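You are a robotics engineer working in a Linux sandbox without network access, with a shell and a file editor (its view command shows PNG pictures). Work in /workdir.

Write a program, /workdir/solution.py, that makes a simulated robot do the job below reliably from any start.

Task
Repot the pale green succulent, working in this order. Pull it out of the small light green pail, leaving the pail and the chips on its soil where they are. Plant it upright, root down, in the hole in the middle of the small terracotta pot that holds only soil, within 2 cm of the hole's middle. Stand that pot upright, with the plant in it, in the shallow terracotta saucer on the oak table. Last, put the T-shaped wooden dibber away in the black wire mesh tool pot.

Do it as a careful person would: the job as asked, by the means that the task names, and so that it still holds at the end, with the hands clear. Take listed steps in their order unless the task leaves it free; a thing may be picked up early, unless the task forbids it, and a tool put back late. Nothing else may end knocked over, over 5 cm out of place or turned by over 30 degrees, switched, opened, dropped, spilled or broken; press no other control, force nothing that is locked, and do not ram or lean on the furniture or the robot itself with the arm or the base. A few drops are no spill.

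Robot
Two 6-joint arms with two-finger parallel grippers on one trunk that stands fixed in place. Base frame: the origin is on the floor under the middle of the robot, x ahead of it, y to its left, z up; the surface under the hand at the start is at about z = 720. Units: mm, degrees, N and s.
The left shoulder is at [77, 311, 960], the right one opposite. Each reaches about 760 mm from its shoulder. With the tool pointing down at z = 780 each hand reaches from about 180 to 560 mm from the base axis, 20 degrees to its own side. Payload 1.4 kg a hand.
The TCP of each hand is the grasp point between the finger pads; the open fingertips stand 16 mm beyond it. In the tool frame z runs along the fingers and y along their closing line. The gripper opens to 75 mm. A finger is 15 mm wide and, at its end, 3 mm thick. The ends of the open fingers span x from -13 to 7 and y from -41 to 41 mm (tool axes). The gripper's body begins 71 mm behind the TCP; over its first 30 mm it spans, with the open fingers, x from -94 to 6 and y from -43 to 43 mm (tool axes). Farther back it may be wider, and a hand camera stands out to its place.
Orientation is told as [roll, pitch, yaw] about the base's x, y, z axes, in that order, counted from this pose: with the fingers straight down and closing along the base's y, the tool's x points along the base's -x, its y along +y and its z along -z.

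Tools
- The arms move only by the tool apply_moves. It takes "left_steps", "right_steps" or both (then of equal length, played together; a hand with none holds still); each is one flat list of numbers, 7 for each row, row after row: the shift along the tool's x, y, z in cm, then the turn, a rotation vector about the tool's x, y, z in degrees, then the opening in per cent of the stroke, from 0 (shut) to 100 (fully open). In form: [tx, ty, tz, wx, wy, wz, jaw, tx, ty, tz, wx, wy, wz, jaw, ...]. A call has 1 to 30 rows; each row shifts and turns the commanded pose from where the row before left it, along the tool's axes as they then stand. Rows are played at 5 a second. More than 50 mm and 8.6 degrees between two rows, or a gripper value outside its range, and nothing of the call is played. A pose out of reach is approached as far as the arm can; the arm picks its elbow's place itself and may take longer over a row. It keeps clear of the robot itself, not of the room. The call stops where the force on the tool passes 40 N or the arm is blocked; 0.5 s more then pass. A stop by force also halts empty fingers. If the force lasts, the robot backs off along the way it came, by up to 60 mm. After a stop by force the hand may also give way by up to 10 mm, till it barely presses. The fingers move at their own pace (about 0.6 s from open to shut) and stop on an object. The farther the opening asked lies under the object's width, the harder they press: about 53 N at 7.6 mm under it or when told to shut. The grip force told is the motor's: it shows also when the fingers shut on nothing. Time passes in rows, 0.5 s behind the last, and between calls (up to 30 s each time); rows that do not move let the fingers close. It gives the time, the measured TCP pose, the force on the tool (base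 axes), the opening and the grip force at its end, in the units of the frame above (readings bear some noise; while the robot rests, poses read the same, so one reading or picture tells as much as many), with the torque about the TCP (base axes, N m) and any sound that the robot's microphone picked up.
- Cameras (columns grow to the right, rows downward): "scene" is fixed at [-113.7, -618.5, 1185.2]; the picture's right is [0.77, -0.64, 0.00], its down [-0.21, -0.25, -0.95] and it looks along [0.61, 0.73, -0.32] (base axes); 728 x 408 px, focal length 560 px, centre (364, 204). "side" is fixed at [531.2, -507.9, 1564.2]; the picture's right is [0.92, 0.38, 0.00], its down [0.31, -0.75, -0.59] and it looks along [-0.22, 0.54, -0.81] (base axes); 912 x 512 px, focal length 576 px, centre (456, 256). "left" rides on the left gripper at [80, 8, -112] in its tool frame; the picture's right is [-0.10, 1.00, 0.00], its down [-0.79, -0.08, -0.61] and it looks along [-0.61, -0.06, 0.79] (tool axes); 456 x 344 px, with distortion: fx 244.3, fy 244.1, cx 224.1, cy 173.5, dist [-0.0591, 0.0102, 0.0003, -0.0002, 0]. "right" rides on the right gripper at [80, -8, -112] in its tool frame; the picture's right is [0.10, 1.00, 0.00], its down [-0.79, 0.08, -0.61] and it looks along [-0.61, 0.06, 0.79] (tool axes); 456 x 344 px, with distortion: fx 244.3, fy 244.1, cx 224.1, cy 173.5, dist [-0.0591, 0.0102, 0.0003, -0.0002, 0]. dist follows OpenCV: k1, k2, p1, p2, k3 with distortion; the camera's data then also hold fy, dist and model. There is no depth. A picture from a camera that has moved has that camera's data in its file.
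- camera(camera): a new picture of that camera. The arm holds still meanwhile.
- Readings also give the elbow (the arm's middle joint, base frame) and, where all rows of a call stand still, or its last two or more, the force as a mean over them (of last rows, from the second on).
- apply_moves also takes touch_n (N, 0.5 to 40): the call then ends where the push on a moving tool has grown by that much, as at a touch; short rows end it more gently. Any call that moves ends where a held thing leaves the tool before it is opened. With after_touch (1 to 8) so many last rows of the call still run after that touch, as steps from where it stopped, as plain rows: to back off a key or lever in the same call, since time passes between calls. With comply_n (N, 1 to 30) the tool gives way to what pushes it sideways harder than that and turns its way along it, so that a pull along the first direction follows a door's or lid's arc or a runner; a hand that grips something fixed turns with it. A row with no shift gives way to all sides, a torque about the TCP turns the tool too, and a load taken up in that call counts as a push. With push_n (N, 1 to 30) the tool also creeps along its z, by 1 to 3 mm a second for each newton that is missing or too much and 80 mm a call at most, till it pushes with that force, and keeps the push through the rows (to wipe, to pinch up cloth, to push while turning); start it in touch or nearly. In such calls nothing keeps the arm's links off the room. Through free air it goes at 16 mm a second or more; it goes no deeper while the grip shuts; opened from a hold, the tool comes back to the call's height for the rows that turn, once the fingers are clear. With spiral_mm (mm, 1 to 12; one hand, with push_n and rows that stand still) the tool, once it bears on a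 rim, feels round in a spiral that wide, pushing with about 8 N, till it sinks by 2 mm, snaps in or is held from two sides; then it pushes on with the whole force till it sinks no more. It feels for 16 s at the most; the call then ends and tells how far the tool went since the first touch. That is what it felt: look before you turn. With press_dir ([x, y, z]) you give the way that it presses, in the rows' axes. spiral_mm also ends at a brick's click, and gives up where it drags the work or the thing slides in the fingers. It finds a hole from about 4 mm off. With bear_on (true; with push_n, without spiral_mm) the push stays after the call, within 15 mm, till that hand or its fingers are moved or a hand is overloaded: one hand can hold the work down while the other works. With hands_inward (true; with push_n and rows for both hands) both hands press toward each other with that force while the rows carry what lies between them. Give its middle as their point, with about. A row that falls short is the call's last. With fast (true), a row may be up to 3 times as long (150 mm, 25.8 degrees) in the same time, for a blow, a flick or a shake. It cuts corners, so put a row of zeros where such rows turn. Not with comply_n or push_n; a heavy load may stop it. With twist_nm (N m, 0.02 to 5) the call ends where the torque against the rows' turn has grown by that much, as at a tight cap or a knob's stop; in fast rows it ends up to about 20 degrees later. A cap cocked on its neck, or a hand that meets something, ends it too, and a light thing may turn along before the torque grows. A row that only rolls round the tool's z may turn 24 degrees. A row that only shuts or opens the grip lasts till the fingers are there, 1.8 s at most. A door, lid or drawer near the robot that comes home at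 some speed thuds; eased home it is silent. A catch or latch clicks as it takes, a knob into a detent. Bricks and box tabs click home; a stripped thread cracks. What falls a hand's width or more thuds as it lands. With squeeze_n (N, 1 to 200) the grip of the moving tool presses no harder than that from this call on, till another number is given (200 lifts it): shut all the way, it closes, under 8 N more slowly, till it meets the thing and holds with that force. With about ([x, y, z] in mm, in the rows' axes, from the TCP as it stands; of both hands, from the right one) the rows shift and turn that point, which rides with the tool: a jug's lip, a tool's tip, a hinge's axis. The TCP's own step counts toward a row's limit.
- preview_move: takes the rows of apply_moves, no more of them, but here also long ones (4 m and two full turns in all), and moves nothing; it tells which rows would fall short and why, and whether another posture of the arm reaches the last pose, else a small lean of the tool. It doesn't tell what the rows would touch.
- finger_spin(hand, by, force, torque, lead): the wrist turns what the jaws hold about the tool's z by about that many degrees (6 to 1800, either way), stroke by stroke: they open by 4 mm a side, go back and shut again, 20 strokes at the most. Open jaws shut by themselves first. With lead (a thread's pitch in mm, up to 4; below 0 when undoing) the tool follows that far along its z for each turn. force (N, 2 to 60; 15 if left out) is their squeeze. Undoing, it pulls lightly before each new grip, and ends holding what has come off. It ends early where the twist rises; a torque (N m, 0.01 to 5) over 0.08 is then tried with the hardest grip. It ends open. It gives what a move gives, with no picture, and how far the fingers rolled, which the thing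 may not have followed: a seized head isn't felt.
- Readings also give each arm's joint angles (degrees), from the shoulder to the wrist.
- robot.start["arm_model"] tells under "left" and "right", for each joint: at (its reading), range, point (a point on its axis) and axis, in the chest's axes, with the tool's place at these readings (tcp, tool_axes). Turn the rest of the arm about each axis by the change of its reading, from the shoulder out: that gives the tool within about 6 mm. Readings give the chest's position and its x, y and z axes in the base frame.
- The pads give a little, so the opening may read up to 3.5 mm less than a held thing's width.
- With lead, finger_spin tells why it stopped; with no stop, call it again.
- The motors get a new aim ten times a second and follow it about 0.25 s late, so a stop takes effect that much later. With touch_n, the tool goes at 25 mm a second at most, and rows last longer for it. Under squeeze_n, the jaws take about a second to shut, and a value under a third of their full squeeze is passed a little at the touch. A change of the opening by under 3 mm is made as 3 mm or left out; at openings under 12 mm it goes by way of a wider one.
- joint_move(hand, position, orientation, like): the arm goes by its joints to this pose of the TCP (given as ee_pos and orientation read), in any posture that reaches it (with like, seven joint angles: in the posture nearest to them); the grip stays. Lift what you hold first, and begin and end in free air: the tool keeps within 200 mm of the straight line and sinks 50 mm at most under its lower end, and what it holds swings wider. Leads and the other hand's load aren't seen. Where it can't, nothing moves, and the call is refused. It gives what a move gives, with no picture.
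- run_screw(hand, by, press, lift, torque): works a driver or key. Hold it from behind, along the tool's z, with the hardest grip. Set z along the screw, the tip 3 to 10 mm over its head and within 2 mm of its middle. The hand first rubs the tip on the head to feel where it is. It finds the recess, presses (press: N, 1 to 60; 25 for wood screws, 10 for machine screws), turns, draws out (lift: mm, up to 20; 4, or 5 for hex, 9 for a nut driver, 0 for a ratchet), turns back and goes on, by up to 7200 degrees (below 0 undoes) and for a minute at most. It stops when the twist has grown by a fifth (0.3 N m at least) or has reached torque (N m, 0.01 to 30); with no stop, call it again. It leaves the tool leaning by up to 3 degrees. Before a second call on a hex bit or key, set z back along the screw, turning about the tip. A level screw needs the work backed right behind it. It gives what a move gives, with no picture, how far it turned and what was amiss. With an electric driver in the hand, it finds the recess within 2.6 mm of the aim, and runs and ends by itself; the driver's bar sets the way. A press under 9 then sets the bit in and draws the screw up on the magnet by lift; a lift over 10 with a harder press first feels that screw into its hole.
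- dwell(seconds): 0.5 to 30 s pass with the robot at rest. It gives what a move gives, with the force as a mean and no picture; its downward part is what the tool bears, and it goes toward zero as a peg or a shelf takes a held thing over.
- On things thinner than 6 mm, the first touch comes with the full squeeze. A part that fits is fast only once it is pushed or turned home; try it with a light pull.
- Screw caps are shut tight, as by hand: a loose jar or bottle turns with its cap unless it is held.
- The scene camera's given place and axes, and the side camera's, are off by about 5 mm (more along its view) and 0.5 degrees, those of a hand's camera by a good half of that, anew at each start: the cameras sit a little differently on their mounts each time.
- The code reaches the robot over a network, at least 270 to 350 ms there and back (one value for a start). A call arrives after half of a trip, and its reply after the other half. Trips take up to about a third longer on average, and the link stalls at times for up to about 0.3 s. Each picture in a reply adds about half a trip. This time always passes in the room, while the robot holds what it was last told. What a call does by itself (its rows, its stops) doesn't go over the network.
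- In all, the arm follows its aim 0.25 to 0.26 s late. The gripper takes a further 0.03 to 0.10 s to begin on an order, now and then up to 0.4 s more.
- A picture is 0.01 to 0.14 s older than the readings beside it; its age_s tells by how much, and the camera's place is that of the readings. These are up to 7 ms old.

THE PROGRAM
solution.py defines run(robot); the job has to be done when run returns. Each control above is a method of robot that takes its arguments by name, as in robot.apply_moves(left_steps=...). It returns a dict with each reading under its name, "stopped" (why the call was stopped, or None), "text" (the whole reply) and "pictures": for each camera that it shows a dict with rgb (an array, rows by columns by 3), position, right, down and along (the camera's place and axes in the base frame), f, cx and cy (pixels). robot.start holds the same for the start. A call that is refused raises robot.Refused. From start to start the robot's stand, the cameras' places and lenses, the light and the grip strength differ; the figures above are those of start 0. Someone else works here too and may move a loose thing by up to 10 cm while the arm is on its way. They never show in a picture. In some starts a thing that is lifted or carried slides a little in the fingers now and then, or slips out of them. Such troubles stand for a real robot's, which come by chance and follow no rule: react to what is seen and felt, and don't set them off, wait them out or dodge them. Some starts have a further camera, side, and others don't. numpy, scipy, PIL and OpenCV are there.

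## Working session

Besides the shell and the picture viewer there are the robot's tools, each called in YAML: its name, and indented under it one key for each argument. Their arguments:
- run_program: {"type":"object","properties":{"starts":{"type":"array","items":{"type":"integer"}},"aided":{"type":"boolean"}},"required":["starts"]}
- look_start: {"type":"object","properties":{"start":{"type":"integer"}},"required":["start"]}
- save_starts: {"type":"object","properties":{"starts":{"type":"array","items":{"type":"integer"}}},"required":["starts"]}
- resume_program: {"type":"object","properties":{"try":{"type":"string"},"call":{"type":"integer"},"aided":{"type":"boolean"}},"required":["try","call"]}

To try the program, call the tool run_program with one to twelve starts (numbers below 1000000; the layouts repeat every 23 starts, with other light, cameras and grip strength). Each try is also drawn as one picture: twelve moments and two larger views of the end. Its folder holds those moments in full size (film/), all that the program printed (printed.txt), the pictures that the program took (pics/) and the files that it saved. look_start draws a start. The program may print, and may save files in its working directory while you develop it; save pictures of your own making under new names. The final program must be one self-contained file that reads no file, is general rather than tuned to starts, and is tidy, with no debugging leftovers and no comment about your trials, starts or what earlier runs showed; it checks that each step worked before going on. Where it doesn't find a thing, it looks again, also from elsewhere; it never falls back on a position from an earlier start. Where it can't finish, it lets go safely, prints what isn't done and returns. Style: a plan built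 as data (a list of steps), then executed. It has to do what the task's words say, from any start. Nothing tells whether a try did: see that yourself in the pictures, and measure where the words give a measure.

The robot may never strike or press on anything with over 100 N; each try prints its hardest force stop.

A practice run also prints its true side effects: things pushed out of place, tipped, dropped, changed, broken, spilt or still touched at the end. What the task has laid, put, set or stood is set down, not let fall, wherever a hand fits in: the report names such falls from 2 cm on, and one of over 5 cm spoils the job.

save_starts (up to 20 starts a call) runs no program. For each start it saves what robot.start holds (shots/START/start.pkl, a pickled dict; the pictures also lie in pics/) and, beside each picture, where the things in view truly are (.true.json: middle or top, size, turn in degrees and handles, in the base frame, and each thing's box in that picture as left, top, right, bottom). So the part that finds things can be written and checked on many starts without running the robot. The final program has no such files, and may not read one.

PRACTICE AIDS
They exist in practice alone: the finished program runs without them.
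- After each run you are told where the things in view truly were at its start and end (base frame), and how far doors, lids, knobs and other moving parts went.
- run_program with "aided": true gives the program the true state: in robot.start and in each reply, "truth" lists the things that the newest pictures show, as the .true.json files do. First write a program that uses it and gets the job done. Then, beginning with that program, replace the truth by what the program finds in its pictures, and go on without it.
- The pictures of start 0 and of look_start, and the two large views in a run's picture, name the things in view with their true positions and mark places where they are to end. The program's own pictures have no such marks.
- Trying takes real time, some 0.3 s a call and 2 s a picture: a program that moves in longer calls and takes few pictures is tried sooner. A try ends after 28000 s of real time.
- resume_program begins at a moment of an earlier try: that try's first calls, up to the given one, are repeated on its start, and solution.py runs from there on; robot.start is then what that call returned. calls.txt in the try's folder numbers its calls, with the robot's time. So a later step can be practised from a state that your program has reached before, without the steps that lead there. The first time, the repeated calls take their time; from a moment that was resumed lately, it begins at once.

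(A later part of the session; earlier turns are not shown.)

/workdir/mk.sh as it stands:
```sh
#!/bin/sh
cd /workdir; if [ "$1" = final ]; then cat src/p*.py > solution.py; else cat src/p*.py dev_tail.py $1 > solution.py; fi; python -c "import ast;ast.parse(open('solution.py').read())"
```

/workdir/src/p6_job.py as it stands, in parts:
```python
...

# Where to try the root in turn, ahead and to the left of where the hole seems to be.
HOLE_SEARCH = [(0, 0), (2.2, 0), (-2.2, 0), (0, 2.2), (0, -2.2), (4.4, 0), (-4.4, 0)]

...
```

run_program:
  starts: [18,19,20,21,22]
  aided: true

```text
start 18: the program ran to its end; ended at 234 s after 136 calls; force stops 0; side effects: pale echeveria is still touched; picture: runs/044_start18/film.png
truly, at the start (base frame, mm): green pail middle [500.0, 150.0, 752.0], turned -90.0 degrees; pale green succulent middle [497.0, 149.0, 773.0], turned -90.0 degrees; planting hole in the small terracotta pot top [350.0, -50.0, 749.0], turned -90.0 degrees; small terracotta pot middle [350.0, -50.0, 753.0], turned -90.0 degrees; plant saucer middle [290.0, -210.0, 734.0], turned -90.0 degrees; wooden dibber middle [430.0, -177.0, 726.0], turned -90.0 degrees; wire mesh tool pot middle [520.0, -250.0, 769.0], turned -90.0 degrees; lime succulent middle [639.0, 567.0, 893.0], turned -90.0 degrees; white planted pot middle [477.0, 58.0, 784.0], turned -90.0 degrees; round terracotta planter middle [573.0, -33.0, 795.0], turned -90.0 degrees; black glazed pot middle [640.0, 570.0, 866.0], turned -90.0 degrees; leaf brush middle [445.0, -410.0, 725.0], turned -87.0 degrees; dry leaf middle [589.0, -160.0, 722.0], turned -54.0 degrees; coir tuft middle [515.0, 174.0, 771.0], turned 173.0 degrees; pebble middle [551.0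, 180.0, 801.0], turned -119.0 degrees; pebble middle [584.0, 199.0, 800.0], turned -168.0 degrees
truly, at the end (base frame, mm): green pail middle [499.0, 149.0, 752.0], turned -93.0 degrees; pale green succulent middle [345.0, -50.0, 811.0], turned -169.0 degrees; planting hole in the small terracotta pot top [350.0, -50.0, 749.0], turned -90.0 degrees; small terracotta pot middle [350.0, -50.0, 753.0], turned -90.0 degrees; plant saucer middle [290.0, -210.0, 734.0], turned -90.0 degrees; wooden dibber middle [430.0, -177.0, 726.0], turned -90.0 degrees; wire mesh tool pot middle [520.0, -250.0, 769.0], turned -90.0 degrees; white planted pot middle [477.0, 58.0, 784.0], turned -90.0 degrees; round terracotta planter middle [573.0, -33.0, 795.0], turned -90.0 degrees; coir tuft middle [515.0, 173.0, 771.0], turned 172.0 degrees; dry leaf middle [589.0, -160.0, 722.0], turned -54.0 degrees; pebble middle [551.0, 180.0, 801.0], turned -119.0 degrees; red-edged succulent middle [586.0, 153.0, 809.0], turned -90.0 degrees; frilled terracotta pot middle [591.0, 152.0, 767.0], turned -90.0 degrees; bark chip middle [628.0, 126.0, 799.0], turned 155.0 degrees; leaf brush middle [445.0, -410.0, 725.0], turned -87.0 degrees
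(-1.5, 0) 2 [-2.6 -0.5  2. ] [-3.4 -0.9  2.2] -> 1 [-2.   0.  -8.7] [-1.9 -0.8 -8.8] 1
(-4, 0) -2 [-4.1  0.4  2.7] [-4.9  1.3  3. ] -> 0 [-2.4  0.4 -2.2] [-4.   0.7 -1. ] 1
(-1.5, 1.7) 5 [-2.3  2.1  2.4] [-1.6  1.7  2.3] -> 1 [-0.8  2.1 -9.5] [-0.2  1.8 -9.7] 3
(-1.5, -1.7) -1 [-2.  -1.9  2.1] [-1.3 -2.7  1.9] -> 0 [ 0.5 -1.5 -1.7] [ 0.3 -2.6 -1.1] 2
(1, 0) 1 [-0.2 -0.1  3.7] [ 0.2 -0.9  3. ] -> 0 [ 2.8 -0.2 -1.1] [ 3.4 -0.6 -1. ] 1
(-6, 0) 1 [-6.1  0.2  2.8] [-6.  -0.7  2. ] -> 0 [-3.5  0.1 -1.6] [-4.3 -0.5 -2. ] 3

start 19: the program ran to its end; ended at 253 s after 151 calls; force stops 0; side effects: pale echeveria is still touched; picture: runs/044_start19/film.png
truly, at the start (base frame, mm): green pail middle [500.0, 200.0, 752.0], turned -90.0 degrees; pale green succulent middle [497.0, 199.0, 773.0], turned -90.0 degrees; planting hole in the small terracotta pot top [350.0, 0.0, 749.0], turned -90.0 degrees; small terracotta pot middle [350.0, 0.0, 753.0], turned -90.0 degrees; plant saucer middle [290.0, -160.0, 734.0], turned -90.0 degrees; wooden dibber middle [430.0, -127.0, 726.0], turned -90.0 degrees; wire mesh tool pot middle [520.0, -200.0, 769.0], turned -90.0 degrees; round terracotta planter middle [574.0, 17.0, 795.0], turned -90.0 degrees; white planted pot middle [477.0, 108.0, 784.0], turned -90.0 degrees; leaf brush middle [445.0, -360.0, 725.0], turned -87.0 degrees; dry leaf middle [589.0, -110.0, 722.0], turned -54.0 degrees; lime succulent middle [639.0, 617.0, 893.0], turned -90.0 degrees; bare-root green succulent middle [496.0, -399.0, 727.0], turned -85.0 degrees; black glazed pot middle [640.0, 620.0, 866.0], turned -90.0 degrees
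truly, at the end (base frame, mm): green pail middle [499.0, 199.0, 752.0], turned -92.0 degrees; pale green succulent middle [346.0, -2.0, 808.0], turned -161.0 degrees; planting hole in the small terracotta pot top [350.0, 0.0, 749.0], turned -90.0 degrees; small terracotta pot middle [350.0, 0.0, 753.0], turned -90.0 degrees; plant saucer middle [290.0, -160.0, 734.0], turned -90.0 degrees; wooden dibber middle [430.0, -127.0, 726.0], turned -90.0 degrees; wire mesh tool pot middle [520.0, -200.0, 769.0], turned -90.0 degrees; white planted pot middle [477.0, 108.0, 784.0], turned -90.0 degrees; round terracotta planter middle [574.0, 17.0, 795.0], turned -90.0 degrees; dry leaf middle [589.0, -110.0, 722.0], turned -54.0 degrees; red-edged succulent middle [586.0, 203.0, 809.0], turned -90.0 degrees; frilled terracotta pot middle [591.0, 202.0, 767.0], turned -90.0 degrees; leaf brush middle [445.0, -360.0, 725.0], turned -87.0 degrees; bark chip middle [628.0, 176.0, 799.0], turned 155.0 degrees; bare-root green succulent middle [496.0, -399.0, 727.0], turned -85.0 degrees; pebble middle [637.0, 207.0, 800.0], turned -165.0 degrees
(-1.5, 0) 3 [-1.7  0.   3. ] [ 0.2 -1.1  2.2] -> 1 [-1.8  0.1 -8.5] [ 0.1 -1.1 -9.8] 1
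(-4, 0) 0 [-3.4 -0.   2.6] [-1.6 -0.2  2. ] -> 1 [-3.7  0.1 -7. ] [-1.6 -0.2 -8. ] 3
(-1.5, 1.7) 1 [-2.6  1.5  2.6] [0.1 0.6 2.1] -> 0 [-0.8  1.5 -1. ] [ 1.7  0.6 -1. ] 3
(-1.5, -1.7) 2 [-1.4 -2.1  4. ] [ 2.6 -0.7  3.1] -> 0 [ 1.  -1.6 -0.8] [ 4.3 -0.7 -0.9] 1
(1, 0) 0 [ 1.3 -0.3  2.6] [ 4.  -0.5  1. ] -> 0 [ 2.3 -0.4 -0.2] [ 5.5 -0.5 -1. ] 3
(-6, 0) -0 [-6.1 -0.2  2.3] [-2.9 -0.2  1. ] -> 1 [-5.5  0.1 -8.7] [ -2.1  -0.9 -10. ] 3

start 20: the program ran to its end; ended at 240 s after 137 calls; force stops 0; side effects: pale echeveria is still touched; picture: runs/044_start20/film.png
truly, at the start (base frame, mm): green pail middle [500.0, 200.0, 752.0], turned -90.0 degrees; pale green succulent middle [497.0, 199.0, 773.0], turned -90.0 degrees; planting hole in the small terracotta pot top [350.0, 0.0, 749.0], turned -90.0 degrees; small terracotta pot middle [350.0, 0.0, 753.0], turned -90.0 degrees; plant saucer middle [290.0, -160.0, 734.0], turned -90.0 degrees; wooden dibber middle [430.0, -127.0, 726.0], turned -90.0 degrees; wire mesh tool pot middle [520.0, -200.0, 769.0], turned -90.0 degrees; round terracotta planter middle [574.0, 17.0, 795.0], turned -90.0 degrees; leaf brush middle [445.0, -360.0, 725.0], turned -87.0 degrees; white planted pot middle [477.0, 108.0, 784.0], turned -90.0 degrees; dry leaf middle [589.0, -110.0, 722.0], turned -54.0 degrees; lime succulent middle [639.0, 617.0, 893.0], turned -90.0 degrees; bare-root green succulent middle [496.0, -399.0, 727.0], turned -85.0 degrees; black glazed pot middle [640.0, 620.0, 866.0], turned -90.0 degrees
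truly, at the end (base frame, mm): green pail middle [499.0, 200.0, 752.0], turned -91.0 degrees; pale green succulent middle [347.0, -3.0, 809.0], turned -163.0 degrees; planting hole in the small terracotta pot top [350.0, 0.0, 749.0], turned -90.0 degrees; small terracotta pot middle [350.0, 0.0, 753.0], turned -90.0 degrees; plant saucer middle [290.0, -160.0, 734.0], turned -90.0 degrees; wooden dibber middle [430.0, -127.0, 726.0], turned -90.0 degrees; wire mesh tool pot middle [520.0, -200.0, 769.0], turned -90.0 degrees; white planted pot middle [477.0, 108.0, 784.0], turned -90.0 degrees; round terracotta planter middle [574.0, 17.0, 795.0], turned -90.0 degrees; dry leaf middle [589.0, -110.0, 722.0], turned -54.0 degrees; red-edged succulent middle [586.0, 203.0, 809.0], turned -90.0 degrees; frilled terracotta pot middle [591.0, 202.0, 767.0], turned -90.0 degrees; leaf brush middle [445.0, -360.0, 725.0], turned -87.0 degrees; bark chip middle [628.0, 176.0, 799.0], turned 155.0 degrees; pebble middle [635.0, 183.0, 800.0], turned 175.0 degrees; bare-root green succulent middle [496.0, -399.0, 727.0], turned -85.0 degrees
(-1.5, 0) 2 [-0.8  0.1  2.8] [ 0.7 -0.9  2.2] -> 1 [-2.1  0.1 -8.1] [ 0.  -0.1 -8.8] 1
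(-4, 0) 0 [-3.7 -0.3  3.1] [-1.2  0.6  2.1] -> 1 [-4.6  0.2 -8. ] [-1.9 -0.1 -8.9] 2
(-1.5, 1.7) -1 [-2.5  1.2  4. ] [0.7 1.5 2.9] -> 1 [-2.1  1.9 -8.8] [  0.6   1.5 -10.1] 3
(-1.5, -1.7) 0 [-1.6 -1.8  3.4] [ 1.9 -2.1  2. ] -> 0 [ 4.7 -2.  -0.8] [ 6.1 -2.8 -1. ] 2
(1, 0) 5 [-0.4 -0.   3.6] [2.3 0.3 2.3] -> 0 [ 4.1 -0.1 -0.1] [ 5.5  0.3 -1.7] 6
(-6, 0) 2 [-4.7  0.2  2.3] [-1.8 -0.9  1.1] -> 1 [-4.9 -0.1 -8.5] [-1.6 -1.  -9.9] 1

start 21: the program ran to its end; ended at 240 s after 137 calls; force stops 0; side effects: pale echeveria is still touched; picture: runs/044_start21/film.png
truly, at the start (base frame, mm): green pail middle [500.0, 200.0, 752.0], turned -90.0 degrees; pale green succulent middle [497.0, 200.0, 773.0], turned -90.0 degrees; planting hole in the small terracotta pot top [350.0, 0.0, 749.0], turned -90.0 degrees; small terracotta pot middle [350.0, 0.0, 753.0], turned -90.0 degrees; plant saucer middle [290.0, -160.0, 734.0], turned -90.0 degrees; wooden dibber middle [430.0, -127.0, 726.0], turned -90.0 degrees; wire mesh tool pot middle [520.0, -200.0, 769.0], turned -90.0 degrees; white planted pot middle [477.0, 108.0, 784.0], turned -90.0 degrees; round terracotta planter middle [573.0, 17.0, 795.0], turned -90.0 degrees; lime succulent middle [639.0, 618.0, 893.0], turned -90.0 degrees; coir tuft middle [515.0, 224.0, 771.0], turned 173.0 degrees; dry leaf middle [589.0, -110.0, 722.0], turned -54.0 degrees; leaf brush middle [445.0, -360.0, 725.0], turned -87.0 degrees; black glazed pot middle [640.0, 620.0, 866.0], turned -90.0 degrees
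truly, at the end (base frame, mm): green pail middle [500.0, 199.0, 752.0], turned -92.0 degrees; pale green succulent middle [346.0, -2.0, 812.0], turned -162.0 degrees; planting hole in the small terracotta pot top [350.0, 0.0, 749.0], turned -90.0 degrees; small terracotta pot middle [350.0, 0.0, 753.0], turned -90.0 degrees; plant saucer middle [290.0, -160.0, 734.0], turned -90.0 degrees; wooden dibber middle [430.0, -127.0, 726.0], turned -90.0 degrees; wire mesh tool pot middle [520.0, -200.0, 769.0], turned -90.0 degrees; white planted pot middle [477.0, 108.0, 784.0], turned -90.0 degrees; round terracotta planter middle [573.0, 17.0, 795.0], turned -90.0 degrees; dry leaf middle [589.0, -110.0, 722.0], turned -54.0 degrees; coir tuft middle [516.0, 222.0, 771.0], turned 171.0 degrees; red-edged succulent middle [586.0, 203.0, 809.0], turned -90.0 degrees; frilled terracotta pot middle [591.0, 202.0, 767.0], turned -90.0 degrees; leaf brush middle [445.0, -360.0, 725.0], turned -87.0 degrees; bark chip middle [628.0, 176.0, 799.0], turned 155.0 degrees; bare-root green succulent middle [497.0, -399.0, 727.0], turned -85.0 degrees
(-1.5, 0) 3 [-1.4  0.3  2.5] [ 0.8 -0.7  2.2] -> 1 [-2.6  0.3 -8.8] [-0.7 -0.7 -8.8] 2
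(-4, 0) -0 [-4.6 -0.2  2.5] [-2.6 -2.   2.1] -> 1 [-4.1  0.4 -8.3] [-1.9 -1.3 -7.9] 2
(-1.5, 1.7) -2 [-1.7  1.8  3.4] [-0.9  2.7  3. ] -> 0 [ 2.   2.1 -2. ] [ 2.3  2.7 -2.1] 1
(-1.5, -1.7) 5 [-1.3 -2.2  2.8] [ 1.4 -5.3  2.3] -> 0 [ 2.7 -2.2 -2.5] [ 3.8 -4.6 -1.8] 8
(1, 0) 6 [ 1.3 -0.5  3.7] [ 4.1 -1.4  3.2] -> 0 [ 2.6 -0.4 -1.7] [ 5.  -2.1 -1.8] 6
(-6, 0) 1 [-6.3  0.5  3. ] [-4.1 -1.4  3. ] -> 0 [-1.4  0.  -2.5] [-0.9 -1.4 -2.1] 6

start 22: the program ran to its end; ended at 231 s after 136 calls; force stops 0; side effects: pale echeveria is still touched; picture: runs/044_start22/film.png
truly, at the start (base frame, mm): green pail middle [500.0, 200.0, 752.0], turned -90.0 degrees; pale green succulent middle [497.0, 199.0, 773.0], turned -90.0 degrees; planting hole in the small terracotta pot top [350.0, 0.0, 749.0], turned -90.0 degrees; small terracotta pot middle [350.0, 0.0, 753.0], turned -90.0 degrees; plant saucer middle [290.0, -160.0, 734.0], turned -90.0 degrees; wooden dibber middle [430.0, -127.0, 726.0], turned -90.0 degrees; wire mesh tool pot middle [520.0, -200.0, 769.0], turned -90.0 degrees; round terracotta planter middle [574.0, 17.0, 795.0], turned -90.0 degrees; white planted pot middle [477.0, 108.0, 784.0], turned -90.0 degrees; leaf brush middle [445.0, -360.0, 725.0], turned -87.0 degrees; dry leaf middle [589.0, -110.0, 722.0], turned -54.0 degrees; bare-root green succulent middle [496.0, -399.0, 727.0], turned -85.0 degrees; lime succulent middle [639.0, 617.0, 893.0], turned -90.0 degrees; black glazed pot middle [640.0, 620.0, 866.0], turned -90.0 degrees
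truly, at the end (base frame, mm): green pail middle [500.0, 199.0, 752.0], turned -91.0 degrees; pale green succulent middle [347.0, -3.0, 811.0], turned -165.0 degrees; planting hole in the small terracotta pot top [350.0, 0.0, 749.0], turned -90.0 degrees; small terracotta pot middle [350.0, 0.0, 753.0], turned -90.0 degrees; plant saucer middle [290.0, -160.0, 734.0], turned -90.0 degrees; wooden dibber middle [430.0, -127.0, 726.0], turned -90.0 degrees; wire mesh tool pot middle [520.0, -200.0, 769.0], turned -90.0 degrees; white planted pot middle [477.0, 108.0, 784.0], turned -90.0 degrees; round terracotta planter middle [574.0, 17.0, 795.0], turned -90.0 degrees; dry leaf middle [589.0, -110.0, 722.0], turned -54.0 degrees; red-edged succulent middle [586.0, 203.0, 809.0], turned -90.0 degrees; frilled terracotta pot middle [591.0, 202.0, 767.0], turned -90.0 degrees; leaf brush middle [445.0, -360.0, 725.0], turned -87.0 degrees; bark chip middle [628.0, 176.0, 799.0], turned 155.0 degrees; pebble middle [635.0, 183.0, 800.0], turned 175.0 degrees; bare-root green succulent middle [496.0, -399.0, 727.0], turned -85.0 degrees
(-1.5, 0) 3 [-1.4 -0.3  3.4] [ 0.2 -0.2  2.1] -> 1 [-3.3  0.3 -7.2] [-2.  -0.9 -8.9] 2
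(-4, 0) -1 [-5.6 -0.1  2.6] [-3.5 -0.9  2. ] -> 1 [-4.4 -0.2 -7.5] [-1.9 -0.9 -8. ] 3
(-1.5, 1.7) -2 [-1.1  0.6  3.2] [1.1 1.8 1.9] -> 1 [-2.2  2.3 -7.9] [ 0.4  1.1 -9.1] 4
(-1.5, -1.7) -0 [-0.4 -1.8  3.6] [ 1.1 -2.   3. ] -> 0 [ 5.  -2.9 -1.1] [ 5.2 -2.6 -1.1] 2
(1, 0) 5 [ 1.8 -0.5  2.5] [ 4.  -1.2  1.3] -> 0 [ 4.5 -0.7 -1.9] [ 5.1 -1.9 -1.8] 8
(-6, 0) 4 [-5.7 -0.8  3.2] [-4.1 -1.3  2.2] -> 0 [-2.1  0.3 -2. ] [-1.6 -0.5 -1.9] 8
```

```bash
cd /workdir
python - <<'E'
def sub(f,a,b):
    s=open(f).read(); assert s.count(a)==1,(f,a,s.count(a)); open(f,'w').write(s.replace(a,b))
sub('src/p6_job.py','''# Where to try the root in turn, ahead and to the left of where the hole seems to be.
HOLE_SEARCH = [(0, 0), (2.2, 0), (-2.2, 0), (0, 2.2), (0, -2.2), (4.4, 0), (-4.4, 0)]''','''# Where to try the root in turn, ahead and to the left of where the hole seems to be. Short is better
# than long, as the hand slides ahead when the root meets the soil.
HOLE_SEARCH = np.array([(0, 0), (-2, 0), (2, 0), (0, 1.6), (0, -1.6), (-4, 0), (4, 0)]) + (-2.8, 0.6)''')
E
cat sm.py; ./mk.sh
```

```text
# summary of dev logs: python sm.py 033
import sys,glob,re
for d in sorted(glob.glob('/workdir/runs/%s_*'%sys.argv[1]),key=lambda d:int(d.split('start')[1])):
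    L=open(d+'/dev.txt').read().split('\n'); n=0; ev=[]; w={}; g={}
    for l in L:
        m=re.match(r'(\d+) (\S+)',l)
        if m:
            n=int(m[1]); tag=m[2]
            if tag.endswith(':grip'): w[tag[:9]]=re.search(r' w([\d.]+)',l)[1]
            if tag.endswith(':_g'): g[tag[:9]]=g.get(tag[:9],0)+1
            if 'STOP' in l: ev.append('%d STOP %s'%(n,l.split('): ')[-1][:25]))
            if 'thud' in l: ev.append('%d thud'%n)
        elif 'TROUBLE' in l: ev.append('%d %s'%(n,l[11:60]))
        elif l.startswith('   root'): ev.append('root'+re.sub(r'array|[(),]','',l[7:]).split(']')[0].replace('  ',' ')+']')
        elif 'None' in l or 'False' in l: ev.append('%d%s'%(n,l[2:].replace('spot ','').replace('small terracotta ','')))
        elif 'choose' in l: ev.append('c'+l.split()[1])
    print(d.split('_')[-1],n,'w',*w.values(),'glides',*g.values(),'|','; '.join(e for e in ev if not re.match(r'2[78] .*None',e))[:600])
```

run_program:
  starts: [23,24,25,26,27,28,29,30,31,32]
  aided: true

```text
start 23: the program ran to its end; ended at 271 s after 135 calls; force stops 0; side effects: none; picture: runs/045_start23/film.png
truly, at the start (base frame, mm): green pail middle [550.0, 200.0, 752.0], turned -90.0 degrees; pale green succulent middle [547.0, 199.0, 773.0], turned -90.0 degrees; planting hole in the small terracotta pot top [400.0, 0.0, 749.0], turned -90.0 degrees; small terracotta pot middle [400.0, 0.0, 753.0], turned -90.0 degrees; plant saucer middle [340.0, -160.0, 734.0], turned -90.0 degrees; wooden dibber middle [480.0, -127.0, 726.0], turned -90.0 degrees; wire mesh tool pot middle [570.0, -200.0, 769.0], turned -90.0 degrees; leaf brush middle [495.0, -360.0, 725.0], turned -87.0 degrees; white planted pot middle [527.0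, 108.0, 784.0], turned -90.0 degrees; round terracotta planter middle [624.0, 17.0, 795.0], turned -90.0 degrees; bare-root green succulent middle [546.0, -399.0, 727.0], turned -85.0 degrees; dry leaf middle [639.0, -110.0, 722.0], turned -54.0 degrees
truly, at the end (base frame, mm): green pail middle [550.0, 200.0, 752.0], turned -90.0 degrees; pale green succulent middle [331.0, -165.0, 788.0], turned -169.0 degrees; planting hole in the small terracotta pot top [332.0, -161.0, 757.0], turned -102.0 degrees; small terracotta pot middle [332.0, -161.0, 761.0], turned -102.0 degrees; plant saucer middle [340.0, -160.0, 734.0], turned -90.0 degrees; wooden dibber middle [573.0, -193.0, 781.0], turned 17.0 degrees; wire mesh tool pot middle [570.0, -200.0, 769.0], turned -90.0 degrees; leaf brush middle [495.0, -360.0, 725.0], turned -87.0 degrees; bare-root green succulent middle [546.0, -399.0, 727.0], turned -85.0 degrees; coir tuft middle [565.0, 223.0, 771.0], turned 173.0 degrees; white planted pot middle [527.0, 108.0, 784.0], turned -90.0 degrees; red-edged succulent middle [636.0, 203.0, 809.0], turned -90.0 degrees
The job is done.

start 24: the program ran to its end; ended at 264 s after 135 calls; force stops 0; side effects: none; picture: runs/045_start24/film.png
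truly, at the start (base frame, mm): green pail middle [500.0, 150.0, 752.0], turned -90.0 degrees; pale green succulent middle [497.0, 149.0, 773.0], turned -90.0 degrees; planting hole in the small terracotta pot top [350.0, -50.0, 749.0], turned -90.0 degrees; small terracotta pot middle [350.0, -50.0, 753.0], turned -90.0 degrees; plant saucer middle [290.0, -210.0, 734.0], turned -90.0 degrees; wooden dibber middle [430.0, -177.0, 726.0], turned -90.0 degrees; wire mesh tool pot middle [520.0, -250.0, 769.0], turned -90.0 degrees; white planted pot middle [477.0, 58.0, 784.0], turned -90.0 degrees; round terracotta planter middle [573.0, -33.0, 795.0], turned -90.0 degrees; lime succulent middle [639.0, 567.0, 893.0], turned -90.0 degrees; dry leaf middle [589.0, -160.0, 722.0], turned -54.0 degrees; black glazed pot middle [640.0, 570.0, 866.0], turned -90.0 degrees; leaf brush middle [445.0, -410.0, 725.0], turned -87.0 degrees; pebble middle [584.0, 199.0, 800.0], turned -168.0 degrees
truly, at the end (base frame, mm): green pail middle [499.0, 149.0, 752.0], turned -92.0 degrees; pale green succulent middle [281.0, -216.0, 788.0], turned 173.0 degrees; planting hole in the small terracotta pot top [283.0, -213.0, 757.0], turned -109.0 degrees; small terracotta pot middle [283.0, -213.0, 761.0], turned -109.0 degrees; plant saucer middle [290.0, -210.0, 734.0], turned -90.0 degrees; wooden dibber middle [524.0, -249.0, 780.0], turned 1.0 degrees; wire mesh tool pot middle [520.0, -250.0, 769.0], turned -90.0 degrees; leaf brush middle [445.0, -410.0, 725.0], turned -87.0 degrees; bare-root green succulent middle [496.0, -449.0, 727.0], turned -85.0 degrees; pebble middle [584.0, 199.0, 800.0], turned -168.0 degrees; red-edged succulent middle [586.0, 153.0, 809.0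], turned -90.0 degrees; leaf cutting middle [479.0, -550.0, 723.0], turned -73.0 degrees; white planted pot middle [477.0, 58.0, 784.0], turned -90.0 degrees; bare-root red-tipped succulent middle [591.0, -468.0, 729.0], turned 59.0 degrees; frilled terracotta pot middle [591.0, 152.0, 767.0], turned -90.0 degrees; lime succulent middle [639.0, 567.0, 893.0], turned -90.0 degrees
The job is done.

start 25: the program ran to its end; ended at 266 s after 134 calls; force stops 0; side effects: none; picture: runs/045_start25/film.png
truly, at the start (base frame, mm): green pail middle [500.0, 200.0, 752.0], turned -90.0 degrees; pale green succulent middle [497.0, 200.0, 773.0], turned -90.0 degrees; planting hole in the small terracotta pot top [350.0, 0.0, 749.0], turned -90.0 degrees; small terracotta pot middle [350.0, 0.0, 753.0], turned -90.0 degrees; plant saucer middle [290.0, -160.0, 734.0], turned -90.0 degrees; wooden dibber middle [430.0, -127.0, 726.0], turned -90.0 degrees; wire mesh tool pot middle [520.0, -200.0, 769.0], turned -90.0 degrees; white planted pot middle [477.0, 108.0, 784.0], turned -90.0 degrees; round terracotta planter middle [573.0, 17.0, 795.0], turned -90.0 degrees; coir tuft middle [515.0, 224.0, 771.0], turned 173.0 degrees; lime succulent middle [639.0, 618.0, 893.0], turned -90.0 degrees; pebble middle [551.0, 231.0, 801.0], turned -119.0 degrees; leaf brush middle [445.0, -360.0, 725.0], turned -87.0 degrees; black glazed pot middle [640.0, 620.0, 866.0], turned -90.0 degrees; dry leaf middle [589.0, -110.0, 722.0], turned -54.0 degrees; pebble middle [584.0, 249.0, 800.0], turned -168.0 degrees
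truly, at the end (base frame, mm): green pail middle [498.0, 199.0, 752.0], turned -91.0 degrees; pale green succulent middle [282.0, -168.0, 788.0], turned -176.0 degrees; planting hole in the small terracotta pot top [284.0, -165.0, 757.0], turned -103.0 degrees; small terracotta pot middle [284.0, -165.0, 761.0], turned -103.0 degrees; plant saucer middle [290.0, -160.0, 734.0], turned -90.0 degrees; wooden dibber middle [523.0, -193.0, 781.0], turned 11.0 degrees; wire mesh tool pot middle [520.0, -200.0, 769.0], turned -90.0 degrees; leaf brush middle [445.0, -360.0, 725.0], turned -87.0 degrees; coir tuft middle [514.0, 222.0, 771.0], turned 173.0 degrees; bare-root green succulent middle [497.0, -399.0, 727.0], turned -85.0 degrees; pebble middle [551.0, 231.0, 801.0], turned -119.0 degrees; pebble middle [584.0, 249.0, 800.0], turned -168.0 degrees; red-edged succulent middle [586.0, 203.0, 809.0], turned -90.0 degrees; leaf cutting middle [479.0, -500.0, 723.0], turned -73.0 degrees; white planted pot middle [477.0, 108.0, 784.0], turned -90.0 degrees; frilled terracotta pot middle [591.0, 202.0, 767.0], turned -90.0 degrees
The job is done.

start 26: the program ran to its end; ended at 301 s after 146 calls; force stops 0; side effects: none; picture: runs/045_start26/film.png
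truly, at the start (base frame, mm): green pail middle [550.0, 200.0, 752.0], turned -90.0 degrees; pale green succulent middle [547.0, 200.0, 773.0], turned -90.0 degrees; planting hole in the small terracotta pot top [400.0, 0.0, 749.0], turned -90.0 degrees; small terracotta pot middle [400.0, 0.0, 753.0], turned -90.0 degrees; plant saucer middle [340.0, -160.0, 734.0], turned -90.0 degrees; wooden dibber middle [480.0, -127.0, 726.0], turned -90.0 degrees; wire mesh tool pot middle [570.0, -200.0, 769.0], turned -90.0 degrees; white planted pot middle [527.0, 108.0, 784.0], turned -90.0 degrees
truly, at the end (base frame, mm): green pail middle [549.0, 200.0, 752.0], turned -91.0 degrees; pale green succulent middle [332.0, -168.0, 787.0], turned -180.0 degrees; planting hole in the small terracotta pot top [333.0, -165.0, 757.0], turned -106.0 degrees; small terracotta pot middle [333.0, -165.0, 761.0], turned -106.0 degrees; plant saucer middle [340.0, -160.0, 734.0], turned -90.0 degrees; wooden dibber middle [573.0, -196.0, 781.0], turned 12.0 degrees; wire mesh tool pot middle [570.0, -200.0, 769.0], turned -90.0 degrees; leaf brush middle [495.0, -360.0, 725.0], turned -87.0 degrees; bare-root green succulent middle [547.0, -399.0, 727.0], turned -85.0 degrees; coir tuft middle [564.0, 224.0, 771.0], turned 172.0 degrees; white planted pot middle [527.0, 108.0, 784.0], turned -90.0 degrees; red-edged succulent middle [636.0, 203.0, 809.0], turned -90.0 degrees
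The job is done.

start 27: the program ran to its end; ended at 266 s after 136 calls; force stops 0; side effects: none; picture: runs/045_start27/film.png
truly, at the start (base frame, mm): green pail middle [500.0, 150.0, 752.0], turned -90.0 degrees; pale green succulent middle [497.0, 149.0, 773.0], turned -90.0 degrees; planting hole in the small terracotta pot top [350.0, -50.0, 749.0], turned -90.0 degrees; small terracotta pot middle [350.0, -50.0, 753.0], turned -90.0 degrees; plant saucer middle [290.0, -210.0, 734.0], turned -90.0 degrees; wooden dibber middle [430.0, -177.0, 726.0], turned -90.0 degrees; wire mesh tool pot middle [520.0, -250.0, 769.0], turned -90.0 degrees; white planted pot middle [477.0, 58.0, 784.0], turned -90.0 degrees; round terracotta planter middle [573.0, -33.0, 795.0], turned -90.0 degrees; lime succulent middle [639.0, 567.0, 893.0], turned -90.0 degrees; black glazed pot middle [640.0, 570.0, 866.0], turned -90.0 degrees; dry leaf middle [589.0, -160.0, 722.0], turned -54.0 degrees; leaf brush middle [445.0, -410.0, 725.0], turned -87.0 degrees; coir tuft middle [515.0, 174.0, 771.0], turned 173.0 degrees; pebble middle [551.0, 180.0, 801.0], turned -119.0 degrees; pebble middle [584.0, 199.0, 800.0], turned -168.0 degrees
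truly, at the end (base frame, mm): green pail middle [499.0, 150.0, 752.0], turned -93.0 degrees; pale green succulent middle [280.0, -217.0, 788.0], turned 177.0 degrees; planting hole in the small terracotta pot top [282.0, -213.0, 757.0], turned -105.0 degrees; small terracotta pot middle [282.0, -213.0, 761.0], turned -105.0 degrees; plant saucer middle [290.0, -210.0, 734.0], turned -90.0 degrees; wooden dibber middle [525.0, -246.0, 781.0], turned -1.0 degrees; wire mesh tool pot middle [520.0, -250.0, 769.0], turned -90.0 degrees; leaf brush middle [445.0, -410.0, 725.0], turned -87.0 degrees; bare-root green succulent middle [496.0, -449.0, 727.0], turned -85.0 degrees; coir tuft middle [515.0, 174.0, 771.0], turned 171.0 degrees; pebble middle [551.0, 180.0, 801.0], turned -119.0 degrees; pebble middle [584.0, 199.0, 800.0], turned -168.0 degrees; red-edged succulent middle [586.0, 153.0, 809.0], turned -90.0 degrees; leaf cutting middle [479.0, -550.0, 723.0], turned -73.0 degrees; white planted pot middle [477.0, 58.0, 784.0], turned -90.0 degrees; frilled terracotta pot middle [591.0, 152.0, 767.0], turned -90.0 degrees
The job is done.

start 28: the program ran to its end; ended at 274 s after 138 calls; force stops 0; side effects: none; picture: runs/045_start28/film.png
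truly, at the start (base frame, mm): green pail middle [500.0, 200.0, 752.0], turned -90.0 degrees; pale green succulent middle [497.0, 199.0, 773.0], turned -90.0 degrees; planting hole in the small terracotta pot top [350.0, 0.0, 749.0], turned -90.0 degrees; small terracotta pot middle [350.0, 0.0, 753.0], turned -90.0 degrees; plant saucer middle [290.0, -160.0, 734.0], turned -90.0 degrees; wooden dibber middle [430.0, -127.0, 726.0], turned -90.0 degrees; wire mesh tool pot middle [520.0, -200.0, 769.0], turned -90.0 degrees; white planted pot middle [477.0, 108.0, 784.0], turned -90.0 degrees; round terracotta planter middle [574.0, 17.0, 795.0], turned -90.0 degrees; lime succulent middle [639.0, 617.0, 893.0], turned -90.0 degrees; black glazed pot middle [640.0, 620.0, 866.0], turned -90.0 degrees; dry leaf middle [589.0, -110.0, 722.0], turned -54.0 degrees; leaf brush middle [445.0, -360.0, 725.0], turned -87.0 degrees
truly, at the end (base frame, mm): green pail middle [498.0, 200.0, 752.0], turned -92.0 degrees; pale green succulent middle [284.0, -167.0, 788.0], turned 180.0 degrees; planting hole in the small terracotta pot top [286.0, -163.0, 757.0], turned -105.0 degrees; small terracotta pot middle [286.0, -163.0, 761.0], turned -105.0 degrees; plant saucer middle [290.0, -160.0, 734.0], turned -90.0 degrees; wooden dibber middle [524.0, -199.0, 781.0], turned 3.0 degrees; wire mesh tool pot middle [520.0, -200.0, 769.0], turned -90.0 degrees; leaf brush middle [445.0, -360.0, 725.0], turned -87.0 degrees; bare-root green succulent middle [496.0, -399.0, 727.0], turned -85.0 degrees; red-edged succulent middle [586.0, 203.0, 809.0], turned -90.0 degrees; white planted pot middle [477.0, 108.0, 784.0], turned -90.0 degrees; frilled terracotta pot middle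 [591.0, 202.0, 767.0], turned -90.0 degrees; bare-root red-tipped succulent middle [591.0, -418.0, 729.0], turned 59.0 degrees; pebble middle [637.0, 207.0, 800.0], turned -165.0 degrees; bark chip middle [628.0, 176.0, 799.0], turned 155.0 degrees
The job is done.

start 29: the program ran to its end; ended at 267 s after 133 calls; force stops 0; side effects: none; picture: runs/045_start29/film.png
truly, at the start (base frame, mm): green pail middle [550.0, 200.0, 752.0], turned -90.0 degrees; pale green succulent middle [547.0, 199.0, 773.0], turned -90.0 degrees; planting hole in the small terracotta pot top [400.0, 0.0, 749.0], turned -90.0 degrees; small terracotta pot middle [400.0, 0.0, 753.0], turned -90.0 degrees; plant saucer middle [340.0, -160.0, 734.0], turned -90.0 degrees; wooden dibber middle [480.0, -127.0, 726.0], turned -90.0 degrees; wire mesh tool pot middle [570.0, -200.0, 769.0], turned -90.0 degrees; white planted pot middle [527.0, 108.0, 784.0], turned -90.0 degrees; round terracotta planter middle [624.0, 17.0, 795.0], turned -90.0 degrees
truly, at the end (base frame, mm): green pail middle [548.0, 200.0, 752.0], turned -91.0 degrees; pale green succulent middle [331.0, -167.0, 788.0], turned -173.0 degrees; planting hole in the small terracotta pot top [332.0, -163.0, 757.0], turned -104.0 degrees; small terracotta pot middle [332.0, -163.0, 761.0], turned -104.0 degrees; plant saucer middle [340.0, -160.0, 734.0], turned -90.0 degrees; wooden dibber middle [573.0, -196.0, 781.0], turned 10.0 degrees; wire mesh tool pot middle [570.0, -200.0, 769.0], turned -90.0 degrees; leaf brush middle [495.0, -360.0, 725.0], turned -87.0 degrees; bare-root green succulent middle [546.0, -399.0, 727.0], turned -85.0 degrees; coir tuft middle [564.0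, 223.0, 771.0], turned 173.0 degrees; pebble middle [601.0, 230.0, 801.0], turned -119.0 degrees; leaf cutting middle [529.0, -500.0, 723.0], turned -73.0 degrees; white planted pot middle [527.0, 108.0, 784.0], turned -90.0 degrees; red-edged succulent middle [636.0, 203.0, 809.0], turned -90.0 degrees; leaf cutting middle [564.0, -536.0, 723.0], turned 7.0 degrees
The job is done.

start 30: the program ran to its end; ended at 272 s after 138 calls; force stops 0; side effects: none; picture: runs/045_start30/film.png
truly, at the start (base frame, mm): green pail middle [500.0, 150.0, 752.0], turned -90.0 degrees; pale green succulent middle [497.0, 149.0, 773.0], turned -90.0 degrees; planting hole in the small terracotta pot top [350.0, -50.0, 749.0], turned -90.0 degrees; small terracotta pot middle [350.0, -50.0, 753.0], turned -90.0 degrees; plant saucer middle [290.0, -210.0, 734.0], turned -90.0 degrees; wooden dibber middle [430.0, -177.0, 726.0], turned -90.0 degrees; wire mesh tool pot middle [520.0, -250.0, 769.0], turned -90.0 degrees; white planted pot middle [477.0, 58.0, 784.0], turned -90.0 degrees; round terracotta planter middle [573.0, -33.0, 795.0], turned -90.0 degrees; lime succulent middle [639.0, 567.0, 893.0], turned -90.0 degrees; dry leaf middle [589.0, -160.0, 722.0], turned -54.0 degrees; black glazed pot middle [640.0, 570.0, 866.0], turned -90.0 degrees; leaf brush middle [445.0, -410.0, 725.0], turned -87.0 degrees; red-edged succulent middle [586.0, 153.0, 809.0], turned -90.0 degrees
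truly, at the end (base frame, mm): green pail middle [500.0, 150.0, 752.0], turned -90.0 degrees; pale green succulent middle [278.0, -216.0, 788.0], turned 170.0 degrees; planting hole in the small terracotta pot top [280.0, -212.0, 757.0], turned -109.0 degrees; small terracotta pot middle [280.0, -212.0, 761.0], turned -109.0 degrees; plant saucer middle [290.0, -210.0, 734.0], turned -90.0 degrees; wooden dibber middle [524.0, -248.0, 781.0], turned 3.0 degrees; wire mesh tool pot middle [520.0, -250.0, 769.0], turned -90.0 degrees; leaf brush middle [445.0, -410.0, 725.0], turned -87.0 degrees; bare-root green succulent middle [496.0, -449.0, 727.0], turned -85.0 degrees; red-edged succulent middle [586.0, 153.0, 809.0], turned -90.0 degrees; leaf cutting middle [479.0, -550.0, 723.0], turned -73.0 degrees; white planted pot middle [477.0, 58.0, 784.0], turned -90.0 degrees; bare-root red-tipped succulent middle [591.0, -468.0, 729.0], turned 59.0 degrees; frilled terracotta pot middle [591.0, 152.0, 767.0], turned -90.0 degrees; lime succulent middle [639.0, 567.0, 893.0], turned -90.0 degrees; leaf cutting middle [514.0, -586.0, 723.0], turned 7.0 degrees
The job is done.

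start 31: the program ran to its end; ended at 243 s after 123 calls; force stops 0; side effects: none; picture: runs/045_start31/film.png
truly, at the start (base frame, mm): green pail middle [500.0, 200.0, 752.0], turned -90.0 degrees; pale green succulent middle [497.0, 199.0, 773.0], turned -90.0 degrees; planting hole in the small terracotta pot top [350.0, 0.0, 749.0], turned -90.0 degrees; small terracotta pot middle [350.0, 0.0, 753.0], turned -90.0 degrees; plant saucer middle [290.0, -160.0, 734.0], turned -90.0 degrees; wooden dibber middle [430.0, -127.0, 726.0], turned -90.0 degrees; wire mesh tool pot middle [520.0, -200.0, 769.0], turned -90.0 degrees; white planted pot middle [477.0, 108.0, 784.0], turned -90.0 degrees; round terracotta planter middle [574.0, 17.0, 795.0], turned -90.0 degrees; coir tuft middle [515.0, 224.0, 771.0], turned 173.0 degrees; pebble middle [551.0, 230.0, 801.0], turned -119.0 degrees; dry leaf middle [589.0, -110.0, 722.0], turned -54.0 degrees; leaf brush middle [445.0, -360.0, 725.0], turned -87.0 degrees
truly, at the end (base frame, mm): green pail middle [499.0, 199.0, 752.0], turned -92.0 degrees; pale green succulent middle [283.0, -166.0, 789.0], turned -179.0 degrees; planting hole in the small terracotta pot top [285.0, -162.0, 757.0], turned -105.0 degrees; small terracotta pot middle [285.0, -162.0, 761.0], turned -105.0 degrees; plant saucer middle [290.0, -160.0, 734.0], turned -90.0 degrees; wooden dibber middle [459.0, -71.0, 726.0], turned -83.0 degrees; wire mesh tool pot middle [520.0, -200.0, 769.0], turned -90.0 degrees; leaf brush middle [445.0, -360.0, 725.0], turned -87.0 degrees; coir tuft middle [514.0, 223.0, 771.0], turned 172.0 degrees; bare-root green succulent middle [496.0, -399.0, 727.0],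 turned -85.0 degrees; pebble middle [551.0, 230.0, 801.0], turned -119.0 degrees; red-edged succulent middle [586.0, 203.0, 809.0], turned -90.0 degrees; leaf cutting middle [479.0, -500.0, 723.0], turned -73.0 degrees; white planted pot middle [477.0, 108.0, 784.0], turned -90.0 degrees; frilled terracotta pot middle [591.0, 202.0, 767.0], turned -90.0 degrees; leaf cutting middle [514.0, -536.0, 723.0], turned 7.0 degrees
Setback: the dibber isn't between the fingers.
Setback: the dibber has been moved.
Setback: the right arm can't reach [ 431. -164.  912.].
Setback: the right arm can't reach [ 431. -164.  912.].
Setback: the right arm can't reach [ 431. -164.  912.].
Setback: the right arm can't reach [ 431. -164.  912.].
Setback: the right arm can't reach [ 431. -164.  912.].
Setback: the right arm can't reach [ 431. -164.  912.].
Not done: put the dibber into the mesh pot.

start 32: the program ran to its end; ended at 241 s after 119 calls; force stops 0; side effects: none; picture: runs/045_start32/film.png
truly, at the start (base frame, mm): green pail middle [550.0, 200.0, 752.0], turned -90.0 degrees; pale green succulent middle [547.0, 200.0, 773.0], turned -90.0 degrees; planting hole in the small terracotta pot top [400.0, 0.0, 749.0], turned -90.0 degrees; small terracotta pot middle [400.0, 0.0, 753.0], turned -90.0 degrees; plant saucer middle [340.0, -160.0, 734.0], turned -90.0 degrees; wooden dibber middle [480.0, -127.0, 726.0], turned -90.0 degrees; wire mesh tool pot middle [570.0, -200.0, 769.0], turned -90.0 degrees; white planted pot middle [527.0, 108.0, 784.0], turned -90.0 degrees; round terracotta planter middle [623.0, 17.0, 795.0], turned -90.0 degrees
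truly, at the end (base frame, mm): green pail middle [550.0, 199.0, 752.0], turned -90.0 degrees; pale green succulent middle [333.0, -165.0, 788.0], turned -172.0 degrees; planting hole in the small terracotta pot top [334.0, -161.0, 757.0], turned -105.0 degrees; small terracotta pot middle [334.0, -161.0, 761.0], turned -105.0 degrees; plant saucer middle [340.0, -160.0, 734.0], turned -90.0 degrees; wooden dibber middle [498.0, -79.0, 726.0], turned -87.0 degrees; wire mesh tool pot middle [570.0, -200.0, 769.0], turned -90.0 degrees; leaf brush middle [495.0, -360.0, 725.0], turned -87.0 degrees; bare-root green succulent middle [547.0, -399.0, 727.0], turned -85.0 degrees; coir tuft middle [566.0, 222.0, 771.0], turned 173.0 degrees; white planted pot middle [527.0, 108.0, 784.0], turned -90.0 degrees; red-edged succulent middle [636.0, 203.0, 809.0], turned -90.0 degrees
Setback: the dibber isn't between the fingers.
Setback: the dibber has been moved.
Setback: the right arm can't reach [ 479. -167.  911.].
Setback: the right arm can't reach [ 479. -167.  911.].
Setback: the right arm can't reach [ 479. -167.  911.].
Setback: the right arm can't reach [ 479. -167.  911.].
Setback: the right arm can't reach [ 479. -167.  911.].
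Setback: the right arm can't reach [ 479. -167.  911.].
Not done: put the dibber into the mesh pot.
```

```bash
cd /workdir
sed -i "s/if tag.endswith(':_g'): g\[tag\[:9\]\]=g.get(tag\[:9\],0)+1/if tag.endswith(':_g') and tag!=last: g[tag[:9]]=g.get(tag[:9],0)+1\n            last=tag/; s/n=0; ev=/n=0; last=''; ev=/" sm.py; python sm.py 045; cat dv.sh; ./dv.sh 045_start31 100 130 | cut -c1-150
```

```text
start23 135 w 21.8 69.8 8.6 glides 1 1 1 1 | root [-1.3 0.6 0.9]; c0; c1; c0
start24 135 w 21.9 70.7 8.4 glides 1 1 1 1 | root [-2.  0.7 0.2]; c0; c1; c0
start25 134 w 22.0 70.7 8.4 glides 1 1 1 1 | root [-1.7 1.3 -0.1]; c0; c1; c0
start26 146 w 22.1 70.0 8.4 glides 1 1 1 1 | root [-1.3 -0.2 0.3]; c0; c1; c0
start27 136 w 22.0 70.0 8.4 glides 1 1 1 1 | root [-1.6 0.9 0.3]; c0; c1; c0
start28 138 w 21.8 70.6 8.4 glides 1 1 1 1 | root [-1.1 0.7 0.6]; c0; 101 saucer None; c1; c0
start29 133 w 21.7 70.1 8.4 glides 1 1 1 1 | root [-0.6 3.  0.5]; c0; c1; c0
start30 138 w 22.0 69.8 8.3 glides 1 1 1 1 | root [-2.7 1.2 0.4]; 71 rosette None; c0; c1; c0
start31 123 w 22.1 70.7 glides 1 1 1 1 | root [-1.1 0.8 2. ]; c0; c1; 118 shows False; 118 the dibber isn't between the fingers; c1; 121 the dibber has been moved; c18; 122 the right arm can't reach [ 431. -164.  912.]; c18; 122 the right arm can't reach [ 431. -164.  912.]; c18; 122 the right arm can't reach [ 431. -164.  912.]; c18; 122 the right arm can't reach [ 431. -164.  912.]; c18; 122 the right arm can't reach [ 431. -164.  912.]; c18; 122 the right arm can't reach [ 431. -164.  912.]
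start32 119 w 22.1 70.5 glides 1 1 1 1 | root [-0.5 1.1 1.8]; c0; c1; 114 shows False; 114 the dibber isn't between the fingers; c1; 117 the dibber has been moved; c13; 118 the right arm can't reach [ 479. -167.  911.]; c13; 118 the right arm can't reach [ 479. -167.  911.]; c13; 118 the right arm can't reach [ 479. -167.  911.]; c13; 118 the right arm can't reach [ 479. -167.  911.]; c13; 118 the right arm can't reach [ 479. -167.  911.]; c13; 118 the right arm can't reach [ 479. -167.  911.]
#!/bin/sh
# dv.sh RUN from to : compact dev log
awk -v a=$2 -v b=$3 '/^[0-9]/{n=$1} n>=a&&n<=b' /workdir/runs/$1/dev.txt | sed -e 's/:home_in/:h/; s/:travel/:t/; s/ apply / /; s/ camer / C /; s/\[ */[/g; s/  */ /g; s/small terracotta //' | cut -c1-170
100 stand_pot:release r t195 [281.2 -165.3 789.8] w74.9 f[0 0 0]
101 stand_pot:shift r t197 [254.6 -180.9 803.6] w74.9 f[1 0 -2]
102 stands_in_saucer:t:move r t201 [259.4 -177.4 914.4] w74.9 f[0 0 -2]
103 stands_in_saucer:shoot C r plant(283,-166,789,0,-179.0) pot(285,-162,761,0,-105.0)
 spot saucer [285.4 -160.4 721.8]
 spot planted pot [282. -162.8 729.8]
 choose 1 room 17
104 take_dibber:h:t:move r t208 [425.8 -161.5 850.8] w74.9 f[0 0 2]
105 take_dibber:h:t:move r t210 [426.5 -161.2 842.5] w74.9 f[0 0 3]
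106 take_dibber:h:shoot C r
 spot dibber [429.9 -189.2 728.8]
107 take_dibber:set_jaw r t212 [425.4 -161.3 841.4] w25.2 f[-2 0 0]
108 take_dibber:move r t214 [429.6 -158.8 784.6] w25.2 f[0 -1 2]
 glide to [428.2 -159.6 746.1]
109 take_dibber:_g r t216 [427.9 -160.7 775.8] w25.2 f[-1 0 2]
110 take_dibber:_g r t218 [425.5 -159.8 765.9] w25.2 f[-1 0 1]
111 take_dibber:_g r t219 [426.7 -159.3 762.2] w25.2 f[-1 -1 1]
112 take_dibber:_g r t221 [427.6 -159.4 759.5] w25.2 f[-5 -1 2]
113 take_dibber:_g r t222 [427.5 -159.3 757.7] w25.2 f[-1 -1 2]
114 take_dibber:_g r t224 [427. -159.6 753.6] w25.2 f[-2 0 2]
115 take_dibber:_g r t225 [427.2 -160. 750.8] w25.2 f[-2 0 1]
116 take_dibber:_g r t227 [427.6 -159.7 748.1] w25.2 f[-3 0 1]
117 take_dibber:_g r t228 [427.4 -159.8 745.9] w25.2 f[-3 0 1]
118 take_dibber:shoot C r dib(459,-71,726,1,-83.0)
 shows False
 TROUBLE the dibber isn't between the fingers
119 back_off:shift r t231 [421.5 -171.5 777.7] w25.2 f[2 1 -3]
 choose 1 room 14
120 take_dibber:h:t:move r t234 [428.7 -158.8 843.4] w74.9 f[0 -1 -2]
121 take_dibber:h:shoot C r
 spot dibber [466.4 -130.7 728.8]
 TROUBLE the dibber has been moved
122 back_off:shift r t236 [426. -172.4 875.6] w74.9 f[1 0 -2]
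 choose 18 room 8
 TROUBLE the right arm can't reach [431. -164. 912.]
 choose 18 room 8
 TROUBLE the right arm can't reach [431. -164. 912.]
 choose 18 room 8
 TROUBLE the right arm can't reach [431. -164. 912.]
 choose 18 room 8
 TROUBLE the right arm can't reach [431. -164. 912.]
 choose 18 room 8
 TROUBLE the right arm can't reach [431. -164. 912.]
 choose 18 room 8
 TROUBLE the right arm can't reach [431. -164. 912.]
123 park:t:move r t242 [280.1 -330.7 1000. ] w74.9 f[3 1 1]
```

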